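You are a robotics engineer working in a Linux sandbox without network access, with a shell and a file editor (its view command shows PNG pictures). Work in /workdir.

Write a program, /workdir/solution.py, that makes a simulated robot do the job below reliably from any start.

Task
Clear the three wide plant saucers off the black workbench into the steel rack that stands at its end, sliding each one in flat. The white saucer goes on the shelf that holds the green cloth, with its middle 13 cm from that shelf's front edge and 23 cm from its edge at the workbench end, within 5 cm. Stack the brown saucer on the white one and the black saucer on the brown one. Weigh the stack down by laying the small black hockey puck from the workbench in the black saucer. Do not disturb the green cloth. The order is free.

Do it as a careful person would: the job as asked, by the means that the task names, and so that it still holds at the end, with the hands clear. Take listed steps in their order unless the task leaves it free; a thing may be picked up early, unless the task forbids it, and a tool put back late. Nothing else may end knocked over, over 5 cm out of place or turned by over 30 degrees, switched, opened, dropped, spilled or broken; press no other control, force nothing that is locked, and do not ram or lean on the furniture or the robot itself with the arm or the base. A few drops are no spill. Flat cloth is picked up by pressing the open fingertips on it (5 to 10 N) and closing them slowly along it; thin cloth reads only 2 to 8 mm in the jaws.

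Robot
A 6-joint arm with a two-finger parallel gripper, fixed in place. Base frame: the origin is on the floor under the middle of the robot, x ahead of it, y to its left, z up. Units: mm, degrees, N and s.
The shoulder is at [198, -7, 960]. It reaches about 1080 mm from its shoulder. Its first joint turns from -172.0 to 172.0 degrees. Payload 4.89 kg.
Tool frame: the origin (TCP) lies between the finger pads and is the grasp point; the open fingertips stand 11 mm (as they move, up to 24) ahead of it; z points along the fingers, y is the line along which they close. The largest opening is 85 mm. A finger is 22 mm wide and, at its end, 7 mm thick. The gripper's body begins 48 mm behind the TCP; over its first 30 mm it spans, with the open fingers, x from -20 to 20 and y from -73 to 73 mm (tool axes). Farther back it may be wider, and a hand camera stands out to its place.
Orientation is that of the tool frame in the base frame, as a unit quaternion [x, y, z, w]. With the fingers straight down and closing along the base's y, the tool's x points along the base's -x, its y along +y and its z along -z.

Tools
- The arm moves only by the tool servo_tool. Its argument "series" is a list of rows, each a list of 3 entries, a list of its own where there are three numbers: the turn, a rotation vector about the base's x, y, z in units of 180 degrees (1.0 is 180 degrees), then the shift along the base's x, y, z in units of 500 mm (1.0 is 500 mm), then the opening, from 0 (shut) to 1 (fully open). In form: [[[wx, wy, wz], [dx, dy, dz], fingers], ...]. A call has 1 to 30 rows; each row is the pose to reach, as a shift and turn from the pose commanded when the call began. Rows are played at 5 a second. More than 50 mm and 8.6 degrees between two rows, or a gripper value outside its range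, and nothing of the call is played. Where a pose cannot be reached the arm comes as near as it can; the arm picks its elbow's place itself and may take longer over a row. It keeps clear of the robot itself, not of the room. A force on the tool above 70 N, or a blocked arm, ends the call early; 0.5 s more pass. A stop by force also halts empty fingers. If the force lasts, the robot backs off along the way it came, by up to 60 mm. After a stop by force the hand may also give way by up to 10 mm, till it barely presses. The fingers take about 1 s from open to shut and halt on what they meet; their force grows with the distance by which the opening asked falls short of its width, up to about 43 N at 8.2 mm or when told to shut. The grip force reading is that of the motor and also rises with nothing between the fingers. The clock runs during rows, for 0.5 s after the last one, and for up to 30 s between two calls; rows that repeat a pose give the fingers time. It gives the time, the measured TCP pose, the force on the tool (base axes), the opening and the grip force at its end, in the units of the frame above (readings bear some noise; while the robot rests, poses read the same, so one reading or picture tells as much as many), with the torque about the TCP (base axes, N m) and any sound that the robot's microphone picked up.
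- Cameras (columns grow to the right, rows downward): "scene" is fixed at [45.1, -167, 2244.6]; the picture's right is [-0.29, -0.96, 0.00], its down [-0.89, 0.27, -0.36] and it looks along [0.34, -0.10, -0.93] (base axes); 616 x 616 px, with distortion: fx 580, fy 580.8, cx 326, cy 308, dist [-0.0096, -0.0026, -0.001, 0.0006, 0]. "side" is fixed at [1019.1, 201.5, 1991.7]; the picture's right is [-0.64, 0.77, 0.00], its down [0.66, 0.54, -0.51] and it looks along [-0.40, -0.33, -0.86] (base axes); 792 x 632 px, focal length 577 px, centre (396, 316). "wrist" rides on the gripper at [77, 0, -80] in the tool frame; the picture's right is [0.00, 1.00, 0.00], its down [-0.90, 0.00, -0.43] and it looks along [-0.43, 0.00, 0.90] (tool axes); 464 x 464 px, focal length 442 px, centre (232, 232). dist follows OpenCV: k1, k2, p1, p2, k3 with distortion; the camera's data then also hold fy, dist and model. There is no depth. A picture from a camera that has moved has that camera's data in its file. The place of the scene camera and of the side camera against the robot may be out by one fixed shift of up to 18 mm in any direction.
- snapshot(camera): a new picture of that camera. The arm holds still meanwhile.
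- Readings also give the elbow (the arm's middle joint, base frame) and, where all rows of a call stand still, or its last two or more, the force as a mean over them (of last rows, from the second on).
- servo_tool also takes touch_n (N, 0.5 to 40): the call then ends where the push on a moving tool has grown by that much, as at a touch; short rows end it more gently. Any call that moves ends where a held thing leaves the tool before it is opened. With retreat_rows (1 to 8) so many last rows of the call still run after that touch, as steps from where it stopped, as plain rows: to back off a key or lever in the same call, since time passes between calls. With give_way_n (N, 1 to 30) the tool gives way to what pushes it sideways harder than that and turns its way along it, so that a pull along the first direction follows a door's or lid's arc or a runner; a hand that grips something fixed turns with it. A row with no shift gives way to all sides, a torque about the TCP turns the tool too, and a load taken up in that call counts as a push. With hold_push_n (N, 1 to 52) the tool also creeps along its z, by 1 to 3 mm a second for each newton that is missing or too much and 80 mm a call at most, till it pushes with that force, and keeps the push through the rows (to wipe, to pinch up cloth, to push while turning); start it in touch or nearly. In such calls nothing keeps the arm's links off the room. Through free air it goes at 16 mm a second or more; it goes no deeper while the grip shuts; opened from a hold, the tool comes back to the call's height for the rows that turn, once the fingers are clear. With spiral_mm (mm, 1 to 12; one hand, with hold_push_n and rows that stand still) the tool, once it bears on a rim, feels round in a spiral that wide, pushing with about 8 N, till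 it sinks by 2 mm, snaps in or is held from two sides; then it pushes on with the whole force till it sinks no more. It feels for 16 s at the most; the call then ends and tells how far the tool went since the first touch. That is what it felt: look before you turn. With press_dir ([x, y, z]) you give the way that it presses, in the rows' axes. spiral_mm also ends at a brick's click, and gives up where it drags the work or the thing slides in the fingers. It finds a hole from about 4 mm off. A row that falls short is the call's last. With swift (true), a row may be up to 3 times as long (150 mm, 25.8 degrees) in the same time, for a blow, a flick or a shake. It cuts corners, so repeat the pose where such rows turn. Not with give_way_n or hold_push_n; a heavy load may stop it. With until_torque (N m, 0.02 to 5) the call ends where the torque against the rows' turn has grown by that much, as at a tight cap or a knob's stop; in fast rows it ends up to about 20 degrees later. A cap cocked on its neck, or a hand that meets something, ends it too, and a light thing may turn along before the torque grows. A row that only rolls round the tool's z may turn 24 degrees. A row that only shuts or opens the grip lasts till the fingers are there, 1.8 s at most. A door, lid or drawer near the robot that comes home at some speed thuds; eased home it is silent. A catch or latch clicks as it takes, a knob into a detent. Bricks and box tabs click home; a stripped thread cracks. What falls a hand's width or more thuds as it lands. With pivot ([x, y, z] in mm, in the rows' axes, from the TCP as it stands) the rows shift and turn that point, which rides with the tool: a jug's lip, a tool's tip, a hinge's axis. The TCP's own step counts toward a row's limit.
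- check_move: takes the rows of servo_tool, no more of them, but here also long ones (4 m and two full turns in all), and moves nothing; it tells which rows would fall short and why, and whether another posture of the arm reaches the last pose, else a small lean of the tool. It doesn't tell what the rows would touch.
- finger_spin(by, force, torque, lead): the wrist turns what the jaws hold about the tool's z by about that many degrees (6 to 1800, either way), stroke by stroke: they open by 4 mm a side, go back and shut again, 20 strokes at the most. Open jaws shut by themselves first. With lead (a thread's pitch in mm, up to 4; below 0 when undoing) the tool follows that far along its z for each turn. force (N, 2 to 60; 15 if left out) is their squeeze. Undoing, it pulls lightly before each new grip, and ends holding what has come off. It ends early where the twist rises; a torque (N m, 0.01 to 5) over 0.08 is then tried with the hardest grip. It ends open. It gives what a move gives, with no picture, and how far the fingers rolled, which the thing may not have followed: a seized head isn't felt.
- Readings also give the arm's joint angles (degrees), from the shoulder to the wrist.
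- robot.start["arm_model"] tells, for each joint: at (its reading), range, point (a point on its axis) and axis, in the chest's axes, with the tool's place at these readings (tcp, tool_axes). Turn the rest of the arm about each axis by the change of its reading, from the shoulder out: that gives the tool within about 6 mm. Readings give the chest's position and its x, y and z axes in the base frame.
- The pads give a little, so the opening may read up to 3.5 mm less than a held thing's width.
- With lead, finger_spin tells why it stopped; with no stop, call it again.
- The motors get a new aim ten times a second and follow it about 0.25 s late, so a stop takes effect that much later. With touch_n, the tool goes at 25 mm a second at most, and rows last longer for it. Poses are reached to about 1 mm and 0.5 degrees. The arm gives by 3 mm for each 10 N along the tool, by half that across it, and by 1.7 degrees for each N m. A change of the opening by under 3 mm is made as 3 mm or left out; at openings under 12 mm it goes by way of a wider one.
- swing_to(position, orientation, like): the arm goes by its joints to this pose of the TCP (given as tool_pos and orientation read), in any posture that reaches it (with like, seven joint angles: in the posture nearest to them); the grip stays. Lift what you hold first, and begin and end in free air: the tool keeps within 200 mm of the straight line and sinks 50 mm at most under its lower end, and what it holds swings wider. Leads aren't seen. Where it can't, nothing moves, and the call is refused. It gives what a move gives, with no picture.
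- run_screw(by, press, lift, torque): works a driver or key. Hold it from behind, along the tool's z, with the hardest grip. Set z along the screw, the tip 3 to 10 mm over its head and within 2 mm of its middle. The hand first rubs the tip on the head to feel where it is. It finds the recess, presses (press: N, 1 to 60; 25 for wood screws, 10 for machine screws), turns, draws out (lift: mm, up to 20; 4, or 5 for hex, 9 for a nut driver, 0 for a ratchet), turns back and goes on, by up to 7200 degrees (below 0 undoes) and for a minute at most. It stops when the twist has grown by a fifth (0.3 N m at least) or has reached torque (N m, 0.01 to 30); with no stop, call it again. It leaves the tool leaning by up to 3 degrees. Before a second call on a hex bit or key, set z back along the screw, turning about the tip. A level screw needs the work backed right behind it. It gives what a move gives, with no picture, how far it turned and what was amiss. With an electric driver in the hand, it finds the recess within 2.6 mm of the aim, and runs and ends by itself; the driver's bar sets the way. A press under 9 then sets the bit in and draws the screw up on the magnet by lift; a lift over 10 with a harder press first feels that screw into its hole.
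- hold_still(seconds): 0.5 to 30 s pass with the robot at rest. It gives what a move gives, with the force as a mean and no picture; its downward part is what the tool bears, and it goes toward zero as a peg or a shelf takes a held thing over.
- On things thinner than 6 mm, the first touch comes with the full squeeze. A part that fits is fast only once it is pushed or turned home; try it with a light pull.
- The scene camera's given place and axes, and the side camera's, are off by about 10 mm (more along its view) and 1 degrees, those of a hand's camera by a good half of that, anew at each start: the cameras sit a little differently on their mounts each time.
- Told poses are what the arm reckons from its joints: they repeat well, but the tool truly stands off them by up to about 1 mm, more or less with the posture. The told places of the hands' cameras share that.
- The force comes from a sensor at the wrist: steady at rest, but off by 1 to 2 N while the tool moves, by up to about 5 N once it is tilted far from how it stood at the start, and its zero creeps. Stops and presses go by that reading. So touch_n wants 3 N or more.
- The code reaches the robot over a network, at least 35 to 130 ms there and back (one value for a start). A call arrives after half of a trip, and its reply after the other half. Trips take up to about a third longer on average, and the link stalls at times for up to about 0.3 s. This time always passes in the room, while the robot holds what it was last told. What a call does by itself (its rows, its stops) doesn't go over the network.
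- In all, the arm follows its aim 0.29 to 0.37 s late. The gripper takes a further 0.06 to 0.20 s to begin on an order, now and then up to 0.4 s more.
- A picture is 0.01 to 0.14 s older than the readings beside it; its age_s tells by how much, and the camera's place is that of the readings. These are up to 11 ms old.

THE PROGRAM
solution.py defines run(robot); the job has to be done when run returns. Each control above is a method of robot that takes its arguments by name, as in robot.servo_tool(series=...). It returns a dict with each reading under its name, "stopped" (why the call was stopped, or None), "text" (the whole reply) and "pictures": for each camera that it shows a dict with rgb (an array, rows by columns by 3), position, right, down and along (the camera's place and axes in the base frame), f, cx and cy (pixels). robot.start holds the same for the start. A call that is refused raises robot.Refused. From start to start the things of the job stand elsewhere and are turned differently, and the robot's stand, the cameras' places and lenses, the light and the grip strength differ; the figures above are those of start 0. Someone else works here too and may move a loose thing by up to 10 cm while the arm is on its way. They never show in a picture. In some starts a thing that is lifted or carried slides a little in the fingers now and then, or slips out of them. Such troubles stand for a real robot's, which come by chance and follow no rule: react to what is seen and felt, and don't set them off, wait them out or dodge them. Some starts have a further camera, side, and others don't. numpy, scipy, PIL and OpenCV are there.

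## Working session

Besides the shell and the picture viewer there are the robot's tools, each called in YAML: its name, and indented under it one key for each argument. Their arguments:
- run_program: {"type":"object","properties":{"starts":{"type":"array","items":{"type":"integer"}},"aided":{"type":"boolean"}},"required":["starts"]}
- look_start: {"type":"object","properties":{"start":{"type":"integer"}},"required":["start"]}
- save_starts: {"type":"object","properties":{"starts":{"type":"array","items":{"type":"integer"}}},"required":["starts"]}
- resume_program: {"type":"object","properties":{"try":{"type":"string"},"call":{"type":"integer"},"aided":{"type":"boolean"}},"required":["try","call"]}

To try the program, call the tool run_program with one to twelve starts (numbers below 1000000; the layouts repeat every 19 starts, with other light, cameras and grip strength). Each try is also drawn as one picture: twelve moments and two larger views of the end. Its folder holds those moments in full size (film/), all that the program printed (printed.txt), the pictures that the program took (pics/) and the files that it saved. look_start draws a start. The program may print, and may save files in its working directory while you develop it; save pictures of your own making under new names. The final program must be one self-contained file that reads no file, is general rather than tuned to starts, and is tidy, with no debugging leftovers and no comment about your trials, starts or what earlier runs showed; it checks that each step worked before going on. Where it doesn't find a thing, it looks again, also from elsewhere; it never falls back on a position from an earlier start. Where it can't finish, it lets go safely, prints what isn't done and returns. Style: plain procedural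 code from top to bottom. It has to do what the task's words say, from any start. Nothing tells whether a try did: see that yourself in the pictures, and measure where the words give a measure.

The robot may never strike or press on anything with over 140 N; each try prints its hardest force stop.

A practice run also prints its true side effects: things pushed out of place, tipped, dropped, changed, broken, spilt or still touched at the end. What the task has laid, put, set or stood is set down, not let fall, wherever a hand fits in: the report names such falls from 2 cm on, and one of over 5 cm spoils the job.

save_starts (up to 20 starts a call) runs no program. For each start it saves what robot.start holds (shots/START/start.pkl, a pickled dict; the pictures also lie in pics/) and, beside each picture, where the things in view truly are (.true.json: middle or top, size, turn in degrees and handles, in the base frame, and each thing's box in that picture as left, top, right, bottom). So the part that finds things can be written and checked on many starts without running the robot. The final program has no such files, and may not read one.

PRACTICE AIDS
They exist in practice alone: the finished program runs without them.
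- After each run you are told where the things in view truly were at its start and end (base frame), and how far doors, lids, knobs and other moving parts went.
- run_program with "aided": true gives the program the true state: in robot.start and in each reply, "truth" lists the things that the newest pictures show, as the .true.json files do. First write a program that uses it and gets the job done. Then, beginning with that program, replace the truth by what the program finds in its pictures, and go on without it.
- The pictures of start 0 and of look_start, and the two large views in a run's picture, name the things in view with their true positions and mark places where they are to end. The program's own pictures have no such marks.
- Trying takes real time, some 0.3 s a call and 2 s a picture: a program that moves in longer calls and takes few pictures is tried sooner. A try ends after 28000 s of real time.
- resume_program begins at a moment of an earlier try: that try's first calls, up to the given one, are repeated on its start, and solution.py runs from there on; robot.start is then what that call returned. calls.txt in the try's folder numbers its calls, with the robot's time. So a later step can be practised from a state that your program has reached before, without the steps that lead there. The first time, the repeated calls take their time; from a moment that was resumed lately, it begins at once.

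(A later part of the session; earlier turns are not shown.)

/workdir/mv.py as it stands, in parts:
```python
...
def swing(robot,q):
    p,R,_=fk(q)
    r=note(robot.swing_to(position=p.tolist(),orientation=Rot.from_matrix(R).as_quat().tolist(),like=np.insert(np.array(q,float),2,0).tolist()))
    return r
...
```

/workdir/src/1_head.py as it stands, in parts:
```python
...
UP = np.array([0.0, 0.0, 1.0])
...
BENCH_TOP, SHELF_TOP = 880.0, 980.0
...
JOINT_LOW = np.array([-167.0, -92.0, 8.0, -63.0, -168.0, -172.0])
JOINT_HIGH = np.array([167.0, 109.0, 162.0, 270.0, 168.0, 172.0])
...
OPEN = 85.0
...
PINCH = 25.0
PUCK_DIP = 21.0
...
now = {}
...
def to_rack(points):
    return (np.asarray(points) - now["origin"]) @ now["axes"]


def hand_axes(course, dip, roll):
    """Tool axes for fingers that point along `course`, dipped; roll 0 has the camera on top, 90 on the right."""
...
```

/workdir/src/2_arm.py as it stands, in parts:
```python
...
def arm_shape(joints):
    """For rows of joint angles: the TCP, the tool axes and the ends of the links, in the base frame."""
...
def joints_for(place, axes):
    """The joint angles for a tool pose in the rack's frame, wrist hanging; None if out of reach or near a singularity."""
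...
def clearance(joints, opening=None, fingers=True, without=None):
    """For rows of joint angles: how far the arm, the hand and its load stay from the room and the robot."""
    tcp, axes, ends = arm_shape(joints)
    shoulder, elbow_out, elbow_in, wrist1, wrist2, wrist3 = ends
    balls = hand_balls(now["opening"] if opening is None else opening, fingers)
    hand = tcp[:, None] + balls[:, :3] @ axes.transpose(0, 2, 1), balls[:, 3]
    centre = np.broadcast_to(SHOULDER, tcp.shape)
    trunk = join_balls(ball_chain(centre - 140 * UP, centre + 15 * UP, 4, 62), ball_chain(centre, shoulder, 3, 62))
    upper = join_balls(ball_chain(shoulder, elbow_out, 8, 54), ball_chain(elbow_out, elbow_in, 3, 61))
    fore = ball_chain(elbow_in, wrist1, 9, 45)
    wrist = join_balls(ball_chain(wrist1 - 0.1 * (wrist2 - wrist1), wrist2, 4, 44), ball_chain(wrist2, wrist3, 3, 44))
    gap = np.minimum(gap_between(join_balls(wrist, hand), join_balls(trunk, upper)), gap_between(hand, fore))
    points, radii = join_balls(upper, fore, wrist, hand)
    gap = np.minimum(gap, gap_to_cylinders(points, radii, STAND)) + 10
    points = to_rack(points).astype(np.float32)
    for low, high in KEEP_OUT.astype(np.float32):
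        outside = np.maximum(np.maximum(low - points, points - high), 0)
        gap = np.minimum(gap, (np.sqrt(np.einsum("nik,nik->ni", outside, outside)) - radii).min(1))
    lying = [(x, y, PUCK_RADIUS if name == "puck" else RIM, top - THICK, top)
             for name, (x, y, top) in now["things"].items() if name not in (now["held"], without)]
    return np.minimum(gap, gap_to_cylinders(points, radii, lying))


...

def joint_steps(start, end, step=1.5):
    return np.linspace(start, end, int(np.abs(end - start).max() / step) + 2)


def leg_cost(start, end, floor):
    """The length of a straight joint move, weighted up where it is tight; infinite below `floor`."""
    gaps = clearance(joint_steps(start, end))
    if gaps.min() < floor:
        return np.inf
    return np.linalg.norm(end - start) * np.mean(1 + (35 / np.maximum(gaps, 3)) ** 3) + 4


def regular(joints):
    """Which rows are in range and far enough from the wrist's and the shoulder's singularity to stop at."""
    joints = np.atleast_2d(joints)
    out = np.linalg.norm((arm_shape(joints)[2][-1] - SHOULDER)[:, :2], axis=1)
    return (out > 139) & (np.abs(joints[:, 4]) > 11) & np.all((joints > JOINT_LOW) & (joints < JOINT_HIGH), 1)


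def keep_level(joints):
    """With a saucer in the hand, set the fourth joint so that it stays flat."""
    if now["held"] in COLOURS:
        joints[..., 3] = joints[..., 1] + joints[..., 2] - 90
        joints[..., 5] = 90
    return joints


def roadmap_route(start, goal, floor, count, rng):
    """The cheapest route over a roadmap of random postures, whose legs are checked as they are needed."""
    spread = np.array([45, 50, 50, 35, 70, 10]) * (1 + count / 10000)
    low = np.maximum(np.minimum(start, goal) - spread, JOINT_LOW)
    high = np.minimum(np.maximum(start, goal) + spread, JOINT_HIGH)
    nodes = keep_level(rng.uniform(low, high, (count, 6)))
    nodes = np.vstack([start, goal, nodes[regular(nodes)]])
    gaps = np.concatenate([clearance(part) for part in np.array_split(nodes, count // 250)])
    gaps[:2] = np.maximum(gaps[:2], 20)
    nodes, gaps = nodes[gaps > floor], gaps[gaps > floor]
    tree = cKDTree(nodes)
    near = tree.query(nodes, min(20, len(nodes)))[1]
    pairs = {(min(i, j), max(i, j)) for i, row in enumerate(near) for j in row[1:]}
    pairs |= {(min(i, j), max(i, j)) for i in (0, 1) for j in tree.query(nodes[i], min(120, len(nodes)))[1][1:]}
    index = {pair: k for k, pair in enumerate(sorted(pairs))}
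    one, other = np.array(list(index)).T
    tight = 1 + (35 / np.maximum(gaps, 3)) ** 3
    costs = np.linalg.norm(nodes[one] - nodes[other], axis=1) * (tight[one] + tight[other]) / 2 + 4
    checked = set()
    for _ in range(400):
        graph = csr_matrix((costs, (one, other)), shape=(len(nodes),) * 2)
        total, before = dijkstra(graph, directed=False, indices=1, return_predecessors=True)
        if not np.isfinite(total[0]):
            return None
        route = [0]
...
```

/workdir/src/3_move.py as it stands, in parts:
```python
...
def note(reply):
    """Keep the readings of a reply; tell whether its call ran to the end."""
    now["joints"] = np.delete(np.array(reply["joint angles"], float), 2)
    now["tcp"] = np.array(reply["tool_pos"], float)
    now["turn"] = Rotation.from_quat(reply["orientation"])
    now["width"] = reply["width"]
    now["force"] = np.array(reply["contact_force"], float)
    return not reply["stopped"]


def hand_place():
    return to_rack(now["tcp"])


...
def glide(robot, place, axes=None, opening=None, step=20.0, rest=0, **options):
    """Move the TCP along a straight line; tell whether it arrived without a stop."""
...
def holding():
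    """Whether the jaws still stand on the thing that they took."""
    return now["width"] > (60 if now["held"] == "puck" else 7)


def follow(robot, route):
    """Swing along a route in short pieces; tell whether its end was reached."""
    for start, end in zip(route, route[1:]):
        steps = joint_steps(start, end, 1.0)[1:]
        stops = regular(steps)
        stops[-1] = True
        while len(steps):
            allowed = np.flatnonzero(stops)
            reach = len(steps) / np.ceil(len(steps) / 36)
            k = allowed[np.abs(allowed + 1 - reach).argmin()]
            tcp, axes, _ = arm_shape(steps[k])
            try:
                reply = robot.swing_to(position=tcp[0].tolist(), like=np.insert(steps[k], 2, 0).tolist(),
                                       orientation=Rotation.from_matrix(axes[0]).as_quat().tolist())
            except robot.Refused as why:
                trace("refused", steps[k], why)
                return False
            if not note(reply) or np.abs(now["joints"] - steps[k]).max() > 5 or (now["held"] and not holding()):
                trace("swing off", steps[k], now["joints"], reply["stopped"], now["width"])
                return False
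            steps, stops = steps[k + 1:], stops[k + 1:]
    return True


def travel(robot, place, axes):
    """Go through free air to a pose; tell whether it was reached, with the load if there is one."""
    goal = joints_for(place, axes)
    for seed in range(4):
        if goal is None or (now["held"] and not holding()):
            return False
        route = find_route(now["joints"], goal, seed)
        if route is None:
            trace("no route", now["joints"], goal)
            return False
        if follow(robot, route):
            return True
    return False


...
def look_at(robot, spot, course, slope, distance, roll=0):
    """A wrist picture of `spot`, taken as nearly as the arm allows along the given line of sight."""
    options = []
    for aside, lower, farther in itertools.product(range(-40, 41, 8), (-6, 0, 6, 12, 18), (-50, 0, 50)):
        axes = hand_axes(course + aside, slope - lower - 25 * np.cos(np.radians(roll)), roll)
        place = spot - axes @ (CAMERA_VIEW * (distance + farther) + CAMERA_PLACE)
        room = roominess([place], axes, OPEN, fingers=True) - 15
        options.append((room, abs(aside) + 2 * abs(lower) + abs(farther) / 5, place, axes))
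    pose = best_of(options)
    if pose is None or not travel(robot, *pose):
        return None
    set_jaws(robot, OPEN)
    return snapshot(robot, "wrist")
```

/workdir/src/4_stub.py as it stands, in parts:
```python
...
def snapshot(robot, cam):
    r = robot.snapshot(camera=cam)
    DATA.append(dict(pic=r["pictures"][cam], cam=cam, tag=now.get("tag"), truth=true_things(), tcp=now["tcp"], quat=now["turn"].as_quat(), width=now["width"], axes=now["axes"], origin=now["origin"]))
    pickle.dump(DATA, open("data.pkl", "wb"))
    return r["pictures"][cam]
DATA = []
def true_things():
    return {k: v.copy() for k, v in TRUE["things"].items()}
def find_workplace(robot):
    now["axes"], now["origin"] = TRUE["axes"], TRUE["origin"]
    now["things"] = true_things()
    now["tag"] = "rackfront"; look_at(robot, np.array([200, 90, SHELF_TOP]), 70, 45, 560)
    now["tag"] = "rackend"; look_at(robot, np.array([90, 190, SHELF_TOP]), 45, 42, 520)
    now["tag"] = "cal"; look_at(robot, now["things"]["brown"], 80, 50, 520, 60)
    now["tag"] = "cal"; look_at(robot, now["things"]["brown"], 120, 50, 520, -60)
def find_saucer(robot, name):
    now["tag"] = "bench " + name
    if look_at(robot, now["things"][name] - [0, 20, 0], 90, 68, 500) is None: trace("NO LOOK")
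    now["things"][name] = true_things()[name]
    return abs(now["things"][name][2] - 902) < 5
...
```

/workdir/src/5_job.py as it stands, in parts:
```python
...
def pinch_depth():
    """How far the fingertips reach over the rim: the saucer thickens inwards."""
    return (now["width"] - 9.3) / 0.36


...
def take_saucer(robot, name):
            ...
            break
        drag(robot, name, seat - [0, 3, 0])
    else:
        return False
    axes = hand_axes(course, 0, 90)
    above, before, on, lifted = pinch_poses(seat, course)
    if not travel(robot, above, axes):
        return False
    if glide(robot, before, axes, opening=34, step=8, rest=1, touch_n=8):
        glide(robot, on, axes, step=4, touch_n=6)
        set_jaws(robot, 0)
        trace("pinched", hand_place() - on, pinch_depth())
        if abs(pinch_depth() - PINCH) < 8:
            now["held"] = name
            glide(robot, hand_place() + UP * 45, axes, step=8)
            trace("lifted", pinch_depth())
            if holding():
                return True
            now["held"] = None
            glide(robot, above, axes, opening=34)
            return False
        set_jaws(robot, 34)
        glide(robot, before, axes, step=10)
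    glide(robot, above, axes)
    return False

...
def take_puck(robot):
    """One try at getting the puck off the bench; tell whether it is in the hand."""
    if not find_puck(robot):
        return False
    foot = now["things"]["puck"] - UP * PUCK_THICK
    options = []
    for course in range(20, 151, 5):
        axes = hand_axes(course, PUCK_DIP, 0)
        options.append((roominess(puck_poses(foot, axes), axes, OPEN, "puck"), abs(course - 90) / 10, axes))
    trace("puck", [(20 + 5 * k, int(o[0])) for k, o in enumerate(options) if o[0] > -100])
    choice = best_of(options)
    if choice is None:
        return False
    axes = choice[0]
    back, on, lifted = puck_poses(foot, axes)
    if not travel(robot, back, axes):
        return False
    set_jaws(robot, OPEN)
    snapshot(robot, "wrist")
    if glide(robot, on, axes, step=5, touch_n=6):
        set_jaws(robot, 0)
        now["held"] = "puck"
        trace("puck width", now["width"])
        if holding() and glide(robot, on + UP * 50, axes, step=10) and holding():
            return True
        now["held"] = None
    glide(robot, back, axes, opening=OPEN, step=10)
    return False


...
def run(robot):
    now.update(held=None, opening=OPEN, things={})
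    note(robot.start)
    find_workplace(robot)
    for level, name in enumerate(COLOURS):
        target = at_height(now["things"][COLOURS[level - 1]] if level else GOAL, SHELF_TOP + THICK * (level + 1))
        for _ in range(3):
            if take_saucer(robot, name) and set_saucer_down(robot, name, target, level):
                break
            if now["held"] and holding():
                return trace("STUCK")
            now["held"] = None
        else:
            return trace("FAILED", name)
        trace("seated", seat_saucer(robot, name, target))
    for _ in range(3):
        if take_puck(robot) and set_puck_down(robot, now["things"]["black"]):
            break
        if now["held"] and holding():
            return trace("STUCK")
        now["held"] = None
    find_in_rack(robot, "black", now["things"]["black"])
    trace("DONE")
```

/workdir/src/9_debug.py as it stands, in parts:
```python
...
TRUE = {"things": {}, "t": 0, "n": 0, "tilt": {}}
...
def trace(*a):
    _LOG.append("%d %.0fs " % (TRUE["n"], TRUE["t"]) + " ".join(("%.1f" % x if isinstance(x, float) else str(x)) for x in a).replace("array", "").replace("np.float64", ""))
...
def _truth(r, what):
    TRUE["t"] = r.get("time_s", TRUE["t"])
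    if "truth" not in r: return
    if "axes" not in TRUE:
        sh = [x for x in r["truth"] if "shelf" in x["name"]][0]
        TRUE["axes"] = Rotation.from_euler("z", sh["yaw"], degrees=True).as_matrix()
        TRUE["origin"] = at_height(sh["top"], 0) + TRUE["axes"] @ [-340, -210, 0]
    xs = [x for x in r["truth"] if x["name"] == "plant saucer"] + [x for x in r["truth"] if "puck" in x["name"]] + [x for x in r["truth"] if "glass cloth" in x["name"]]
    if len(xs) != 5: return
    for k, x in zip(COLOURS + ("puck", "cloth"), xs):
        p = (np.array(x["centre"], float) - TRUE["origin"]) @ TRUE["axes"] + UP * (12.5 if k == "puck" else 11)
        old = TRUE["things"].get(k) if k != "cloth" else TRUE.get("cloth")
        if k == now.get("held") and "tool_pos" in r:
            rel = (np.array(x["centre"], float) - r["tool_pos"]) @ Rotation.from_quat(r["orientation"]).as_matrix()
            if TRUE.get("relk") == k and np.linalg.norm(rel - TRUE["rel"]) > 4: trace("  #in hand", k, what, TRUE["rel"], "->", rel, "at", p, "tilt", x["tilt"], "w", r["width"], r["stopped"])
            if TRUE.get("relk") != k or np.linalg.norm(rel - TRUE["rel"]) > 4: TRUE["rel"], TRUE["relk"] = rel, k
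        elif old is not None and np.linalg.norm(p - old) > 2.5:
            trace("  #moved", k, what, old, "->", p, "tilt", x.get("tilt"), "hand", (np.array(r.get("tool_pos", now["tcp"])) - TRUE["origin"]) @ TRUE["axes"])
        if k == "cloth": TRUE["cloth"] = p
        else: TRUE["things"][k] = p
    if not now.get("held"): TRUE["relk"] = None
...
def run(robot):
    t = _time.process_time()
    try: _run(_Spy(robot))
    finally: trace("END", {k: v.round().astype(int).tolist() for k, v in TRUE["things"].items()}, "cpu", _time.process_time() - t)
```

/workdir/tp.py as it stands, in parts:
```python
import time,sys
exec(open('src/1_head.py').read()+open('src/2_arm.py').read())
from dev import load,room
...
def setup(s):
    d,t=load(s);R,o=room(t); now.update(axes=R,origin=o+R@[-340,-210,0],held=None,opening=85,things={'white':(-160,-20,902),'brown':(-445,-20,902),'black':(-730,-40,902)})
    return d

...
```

View /workdir/a.png

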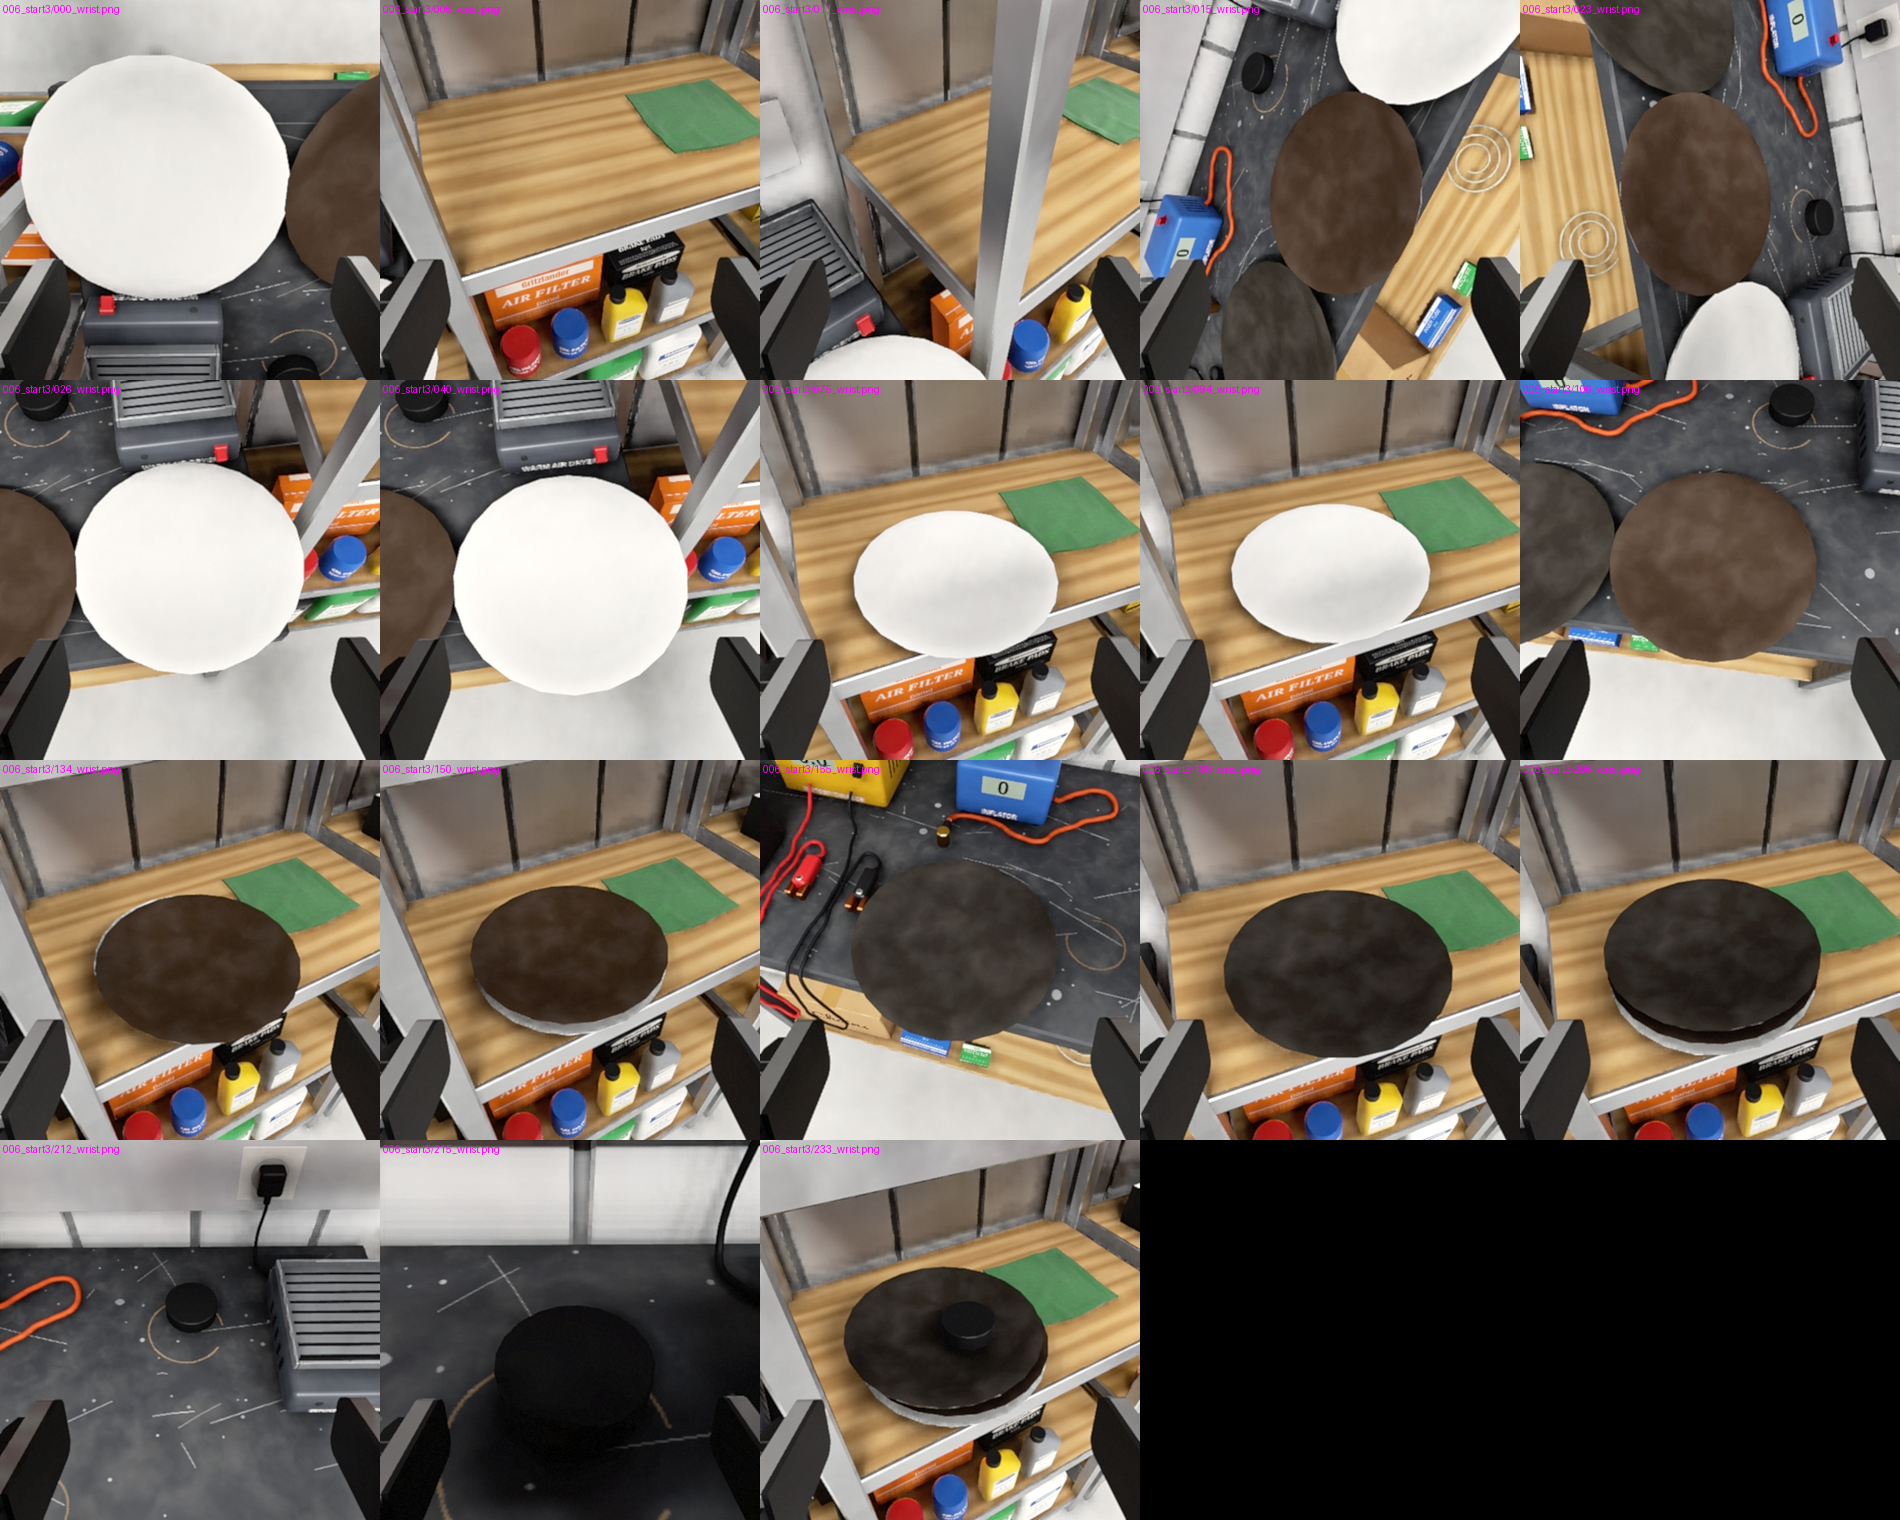

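View /workdir/m_scene0.png

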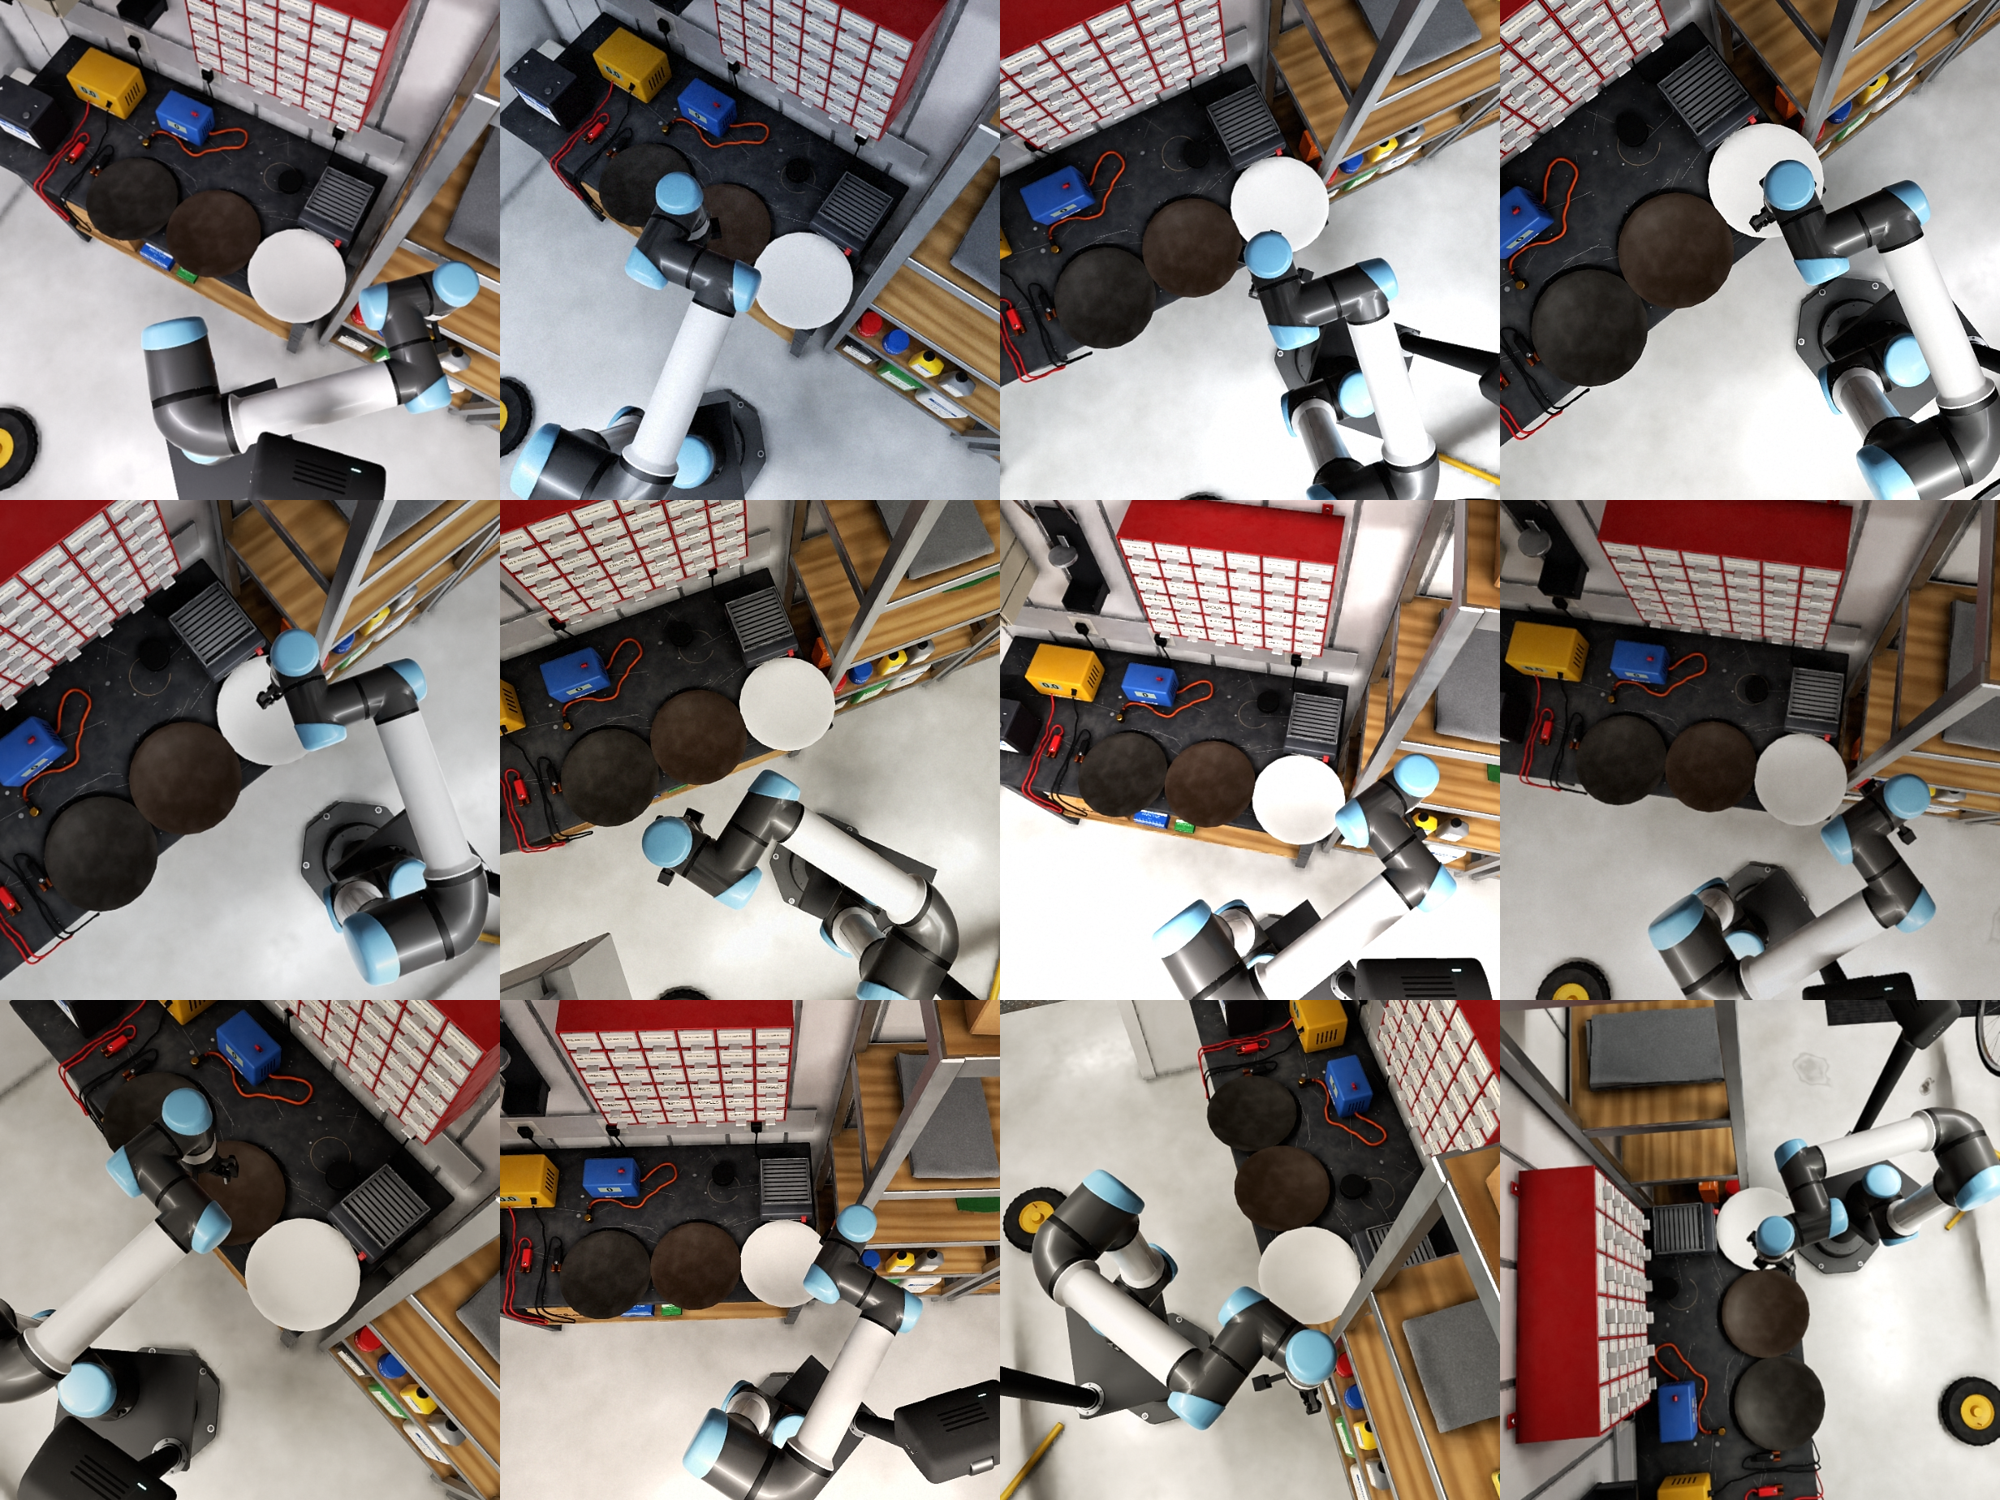

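```bash
cd /workdir && python3 - <<'E'
import re
p='src/2_arm.py'; s=open(p).read()
s=s.replace('''def joint_steps(start, end, step=1.5):
    return np.linspace(start, end, int(np.abs(end - start).max() / step) + 2)
''','''def keep_level(joints):
    """With a load in the hand, set the fourth and sixth joint so that the load stays flat."""
    if now["held"]:
        dip, roll = (PUCK_DIP, 0) if now["held"] == "puck" else (0, 90)
        fifth = np.radians(joints[..., 4])
        lean = np.arcsin(np.clip(np.sin(np.radians(dip)) / np.minimum(np.sin(fifth), -0.01), -1, 1))
        joints[..., 3] = joints[..., 1] + joints[..., 2] - 90 + np.degrees(lean)
        joints[..., 5] = roll + np.degrees(np.arctan2(-np.sin(lean) * np.cos(fifth), np.cos(lean)))
    return joints


def joint_steps(start, end, step=1.5):
    return keep_level(np.linspace(start, end, int(np.abs(end - start).max() / step) + 2))


def tightness(gaps):
    return 1 + np.exp((35 - gaps) / 9)
''')
s=re.sub(r'def keep_level\(joints\):\n    """With a saucer.*?return joints\n\n\n','',s,flags=re.S)
s=s.replace('np.mean(1 + (35 / np.maximum(gaps, 3)) ** 3) + 4','tightness(gaps).mean() + 4')
s=s.replace('tight = 1 + (35 / np.maximum(gaps, 3)) ** 3','tight = tightness(gaps)')
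s=s.replace('''    return (out > 139) & (np.abs(joints[:, 4]) > 11) & np.all((joints > JOINT_LOW) & (joints < JOINT_HIGH), 1)''','''    bent = np.abs(np.sin(np.radians(joints[:, 4]))) > (0.45 if now["held"] == "puck" else 0.2)
    return (out > 139) & bent & np.all((joints > JOINT_LOW) & (joints < JOINT_HIGH), 1)''')
s=s.replace('''outside, outside)) - radii).min(1))''','''outside, outside)) - radii).min(1) - now["doubt"])''')
open(p,'w').write(s)
E
sed -i 's/held=None,opening=85,/held=None,opening=85,doubt=0,/' tp.py
cat > t4.py <<'E'
exec(open('tp.py').read().split("if __name__")[0])
np.set_printoptions(precision=1)
for s in range(19):
    d=setup(s); q=np.delete(d['joint angles'],2)
    a=clearance(q)[0]; now['doubt']=1000; b=clearance(q)[0]+1000; now['doubt']=0
    print(s, 'start gap',int(a),'room',int(b), to_rack(d['tool_pos']), d['chest position'], np.round(d['arm_model']['joints'][0]['point']) if 'joints' in d['arm_model'] else '')
setup(3); now['held']='puck'
for c in (40,70,100,130):
    q=joints_for(np.array([-350,240,950.]),hand_axes(c,PUCK_DIP,0)); print(q, None if q is None else keep_level(q.copy()))
print(d['arm_model'])
E
python3 t4.py
```

```text
0 start gap 33 room 33 [ 134.   -78.7 1182.9] [-0.0, 0.0, 960.0] 
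1 start gap 80 room 270 [-348.4 -180.7 1230.5] [0.0, 0.1, 960.0] 
2 start gap 83 room 277 [-298.7 -180.7 1237.8] [0.2, -0.0, 960.0] 
3 start gap 83 room 166 [-198.6 -116.7 1176.2] [0.1, 0.1, 960.1] 
4 start gap 68 room 68 [-136.3  -32.  1169.5] [0.1, 0.0, 960.1] 
5 start gap 81 room 286 [-508.7 -288.8 1256.9] [0.0, 0.2, 960.0] 
6 start gap 26 room 69 [  33.8 -124.3 1225.8] [0.1, 0.1, 959.9] 
7 start gap -2 room 58 [ -14.2 -116.8 1273.4] [-0.0, 0.0, 960.0] 
8 start gap 83 room 288 [-416.5  -95.4 1188.2] [-0.0, 0.0, 960.0] 
9 start gap 44 room 44 [ -53.1 -100.3 1175.6] [0.1, 0.0, 960.0] 
10 start gap 83 room 105 [ 134.4 -149.9 1219.9] [-0.0, -0.0, 960.0] 
11 start gap 83 room 131 [-304.8  -38.7 1187.7] [-0.1, 0.1, 960.0] 
12 start gap 63 room 174 [-223.4  -96.7 1243.1] [-0.0, 0.1, 960.1] 
13 start gap 81 room 274 [-433.5 -232.8 1232.6] [0.1, 0.0, 960.1] 
14 start gap 52 room 52 [-101.3  -71.8 1169.8] [-0.1, 0.1, 959.9] 
15 start gap 40 room 127 [ -78.7 -179.4 1217.2] [-0.0, 0.0, 959.9] 
16 start gap 83 room 87 [-139.3  -65.2 1175.7] [0.0, -0.1, 960.1] 
17 start gap 83 room 296 [-391.8 -200.9 1254.3] [0.2, -0.0, 959.8] 
18 start gap 83 room 264 [-295.  -162.8 1238.2] [-0.1, 0.0, 960.0] 
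None None
[  11.6   44.9   65.    -4.4 -119.3   12.4] [  11.6   44.9   65.    -4.4 -119.3  -12.4]
[  0.7  37.8  77.3   3.8 -81.3  -3.4] [  0.7  37.8  77.3   3.8 -81.3   3.4]
[ -9.1  44.5  66.4  -9.5 -45.1 -22.5] [ -9.1  44.5  66.4  -9.5 -45.1  22.5]
{'at': [-1.32, -11.33, 0.0, 86.03, 74.67, 90.0, -1.34], 'range': [[-170.0, 170.0], [-95.0, 112.0], [0.0, 0.0], [2.0, 164.0], [-66.0, 273.0], [-170.0, 170.0], [-175.0, 175.0]], 'point': [[60.0, 0.0, 0.0], [63.2, 138.0, 0.0], [63.2, 138.0, 0.0], [-23.3, 8.9, 416.7], [354.7, 0.2, 520.2], [357.6, 127.2, 520.2], [457.5, 124.9, 420.1]], 'axis': [[0.0, 0.0, 1.0], [0.0231, 0.9997, 0.0], [0.0, 0.0, 0.0], [0.0231, 0.9997, 0.0], [-0.0231, -0.9997, 0.0], [-0.9997, 0.0231, 0.0005], [-0.0005, 0.0, -1.0]], 'slides': [False, False, False, False, False, False, False], 'tcp': [457.5, 124.9, 278.1], 'tool_axes': [[-1.0, -0.0004, 0.0005], [-0.0004, 1.0, 0.0], [-0.0005, 0.0, -1.0]]}
```

```bash
cd /workdir && sed -i 's/np.arctan2(-np.sin(lean) \* np.cos(fifth), np.cos(lean))/np.arctan2(np.sin(lean) * np.cos(fifth), np.cos(lean))/' src/2_arm.py && python3 t4.py | tail -5 | head -4 && sed -n '/finding a way/,/def roadmap_route/p' src/2_arm.py
```

```text
None None
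[  11.6   44.9   65.    -4.4 -119.3   12.4] [  11.6   44.9   65.    -4.4 -119.3   12.4]
[  0.7  37.8  77.3   3.8 -81.3  -3.4] [  0.7  37.8  77.3   3.8 -81.3  -3.4]
[ -9.1  44.5  66.4  -9.5 -45.1 -22.5] [ -9.1  44.5  66.4  -9.5 -45.1 -22.5]
# ---------------------------------------------------------------- finding a way

def keep_level(joints):
    """With a load in the hand, set the fourth and sixth joint so that the load stays flat."""
    if now["held"]:
        dip, roll = (PUCK_DIP, 0) if now["held"] == "puck" else (0, 90)
        fifth = np.radians(joints[..., 4])
        lean = np.arcsin(np.clip(np.sin(np.radians(dip)) / np.minimum(np.sin(fifth), -0.01), -1, 1))
        joints[..., 3] = joints[..., 1] + joints[..., 2] - 90 + np.degrees(lean)
        joints[..., 5] = roll + np.degrees(np.arctan2(np.sin(lean) * np.cos(fifth), np.cos(lean)))
    return joints


def joint_steps(start, end, step=1.5):
    return keep_level(np.linspace(start, end, int(np.abs(end - start).max() / step) + 2))


def tightness(gaps):
    return 1 + np.exp((35 - gaps) / 9)


def leg_cost(start, end, floor):
    """The length of a straight joint move, weighted up where it is tight; infinite below `floor`."""
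    gaps = clearance(joint_steps(start, end))
    if gaps.min() < floor:
        return np.inf
    return np.linalg.norm(end - start) * tightness(gaps).mean() + 4


def regular(joints):
    """Which rows are in range and far enough from the wrist's and the shoulder's singularity to stop at."""
    joints = np.atleast_2d(joints)
    out = np.linalg.norm((arm_shape(joints)[2][-1] - SHOULDER)[:, :2], axis=1)
    bent = np.abs(np.sin(np.radians(joints[:, 4]))) > (0.45 if now["held"] == "puck" else 0.2)
    return (out > 139) & bent & np.all((joints > JOINT_LOW) & (joints < JOINT_HIGH), 1)


def roadmap_route(start, goal, floor, count, rng):
```

```bash
cd /workdir && python3 - <<'E'
p='src/2_arm.py'; s=open(p).read()
s=s.replace('''    bent = np.abs(np.sin(np.radians(joints[:, 4]))) > (0.45 if now["held"] == "puck" else 0.2)
''','''    bend = np.sin(np.radians(joints[:, 4]))
    bent = bend < -0.45 if now["held"] == "puck" else np.abs(bend) > 0.2
''')
open(p,'w').write(s)
p='src/3_move.py'; s=open(p).read()
a=s.index('def follow('); b=s.index('def travel(')
s=s[:a]+'''def swing(robot, joints):
    """Swing to some joint angles: True if they were reached with the load, None if the robot refused."""
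    tcp, axes, _ = arm_shape(joints)
    try:
        reply = robot.swing_to(position=tcp[0].tolist(), like=np.insert(joints, 2, 0).tolist(),
                               orientation=Rotation.from_matrix(axes[0]).as_quat().tolist())
    except robot.Refused as why:
        trace("refused", now["joints"], joints, str(why)[-60:])
        return None
    return note(reply) and np.abs(now["joints"] - joints).max() < 5 and (not now["held"] or holding())


def follow(robot, route):
    """Swing along a route in pieces, shorter ones where the robot refuses; tell whether its end was reached."""
    for start, end in zip(route, route[1:]):
        steps, span = joint_steps(start, end, 1.0)[1:], 36
        while len(steps):
            stops = np.append(np.flatnonzero(regular(steps)), len(steps) - 1)
            k = stops[np.abs(stops + 1 - len(steps) / np.ceil(len(steps) / span)).argmin()]
            arrived = swing(robot, steps[k])
            if arrived:
                steps = steps[k + 1:]
            elif arrived is None and span > 5:
                span /= 2
            else:
                trace("swing off", steps[k], now["joints"], now["width"])
                return False
    return True


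'''+s[b:]
s=s.replace('''    now["force"] = np.array(reply["contact_force"], float)
''','''    now["force"] = np.array(reply["contact_force"], float)
    now["moment"] = np.array(reply["moment"], float)
''')
open(p,'w').write(s)
p='src/4_stub.py'; s=open(p).read()
a=s.index('def find_workplace('); b=s.index('def find_saucer(')
s=s[:a]+'''def find_workplace(robot):
    now["axes"], now["origin"] = TRUE["axes"], TRUE["origin"]
    now["things"] = true_things()
    now["doubt"] = 35
    for tag, *view in [("rackend", np.array([150, 130, SHELF_TOP]), 52, 46, 560, 0), ("rackfront", np.array([220, 90, SHELF_TOP]), 72, 45, 560, 0),
                       ("cal", np.array([-250, 0, 900]), 80, 62, 540, 70), ("cal", np.array([-450, 0, 900]), 110, 62, 400, -70), ("cal", np.array([-600, 0, 900]), 100, 62, 560, 0)]:
        now["tag"] = tag
        pic = look_at(robot, *view)
        trace(tag, pic and to_rack(pic["position"]))
        now["doubt"] = 0
'''+s[b:]
s=s.replace('''    pickle.dump(DATA, open("data.pkl", "wb"))
''','')
open(p,'w').write(s)
p='src/5_job.py'; s=open(p).read()
s=s.replace('''        if abs(pinch_depth() - PINCH) < 8:
            now["held"] = name
            glide(robot, hand_place() + UP * 45, axes, step=8)
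            trace("lifted", pinch_depth())
''','''        if abs(pinch_depth() - PINCH) < 8:
            now["held"] = name
            glide(robot, hand_place() + UP * 45, axes, step=8, rest=3)
            T = now["turn"].as_matrix()
            trace("lifted", pinch_depth(), (now["force"] - f0) @ T, ((now["moment"] - m0) @ T) * 1000, "true", TRUE.get("rel"))
''')
s=s.replace('''    if glide(robot, before, axes, opening=34, step=8, rest=1, touch_n=8):
''','''    if glide(robot, before, axes, opening=34, step=8, rest=3, touch_n=8):
        f0, m0 = now["force"], now["moment"]
''')
s=s.replace('now.update(held=None, opening=OPEN, things={})','now.update(held=None, opening=OPEN, things={}, doubt=0)')
s=s.replace('''    trace("puck", [(20 + 5 * k, int(o[0])) for k, o in enumerate(options) if o[0] > -100])
''','')
s=s.replace('''    snapshot(robot, "wrist")
''','''    now["tag"] = "puckclose"; snapshot(robot, "wrist")
''')
open(p,'w').write(s)
p='src/9_debug.py'; s=open(p).read()
s=s.replace('''            if TRUE.get("relk") == k and np.linalg.norm(rel - TRUE["rel"]) > 4:''','''            if abs(x["tilt"] - TRUE["tilt"].get(k, 0)) > 6: trace("  #tilt", k, what, x["tilt"], "at", p, "rel", rel, "w", r["width"]); TRUE["tilt"][k] = x["tilt"]
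            if TRUE.get("relk") == k and np.linalg.norm(rel - TRUE["rel"]) > 4:''')
s=s.replace('''    finally: trace(''','''    finally:
        import pickle; pickle.dump(DATA, open("data.pkl", "wb"))
        trace(''')
open(p,'w').write(s)
E
cat > build.sh <<'E'
#!/bin/bash
cd /workdir; cat src/1_head.py src/2_arm.py src/3_move.py src/${1:-4_see}.py src/5_job.py src/9_debug.py > solution.py; python3 -m py_compile solution.py
E
chmod +x build.sh; ./build.sh 4_stub; df -h /workdir | tail -1
```

```text
/dev/vda        252G  1.6G   80G   2% /
```

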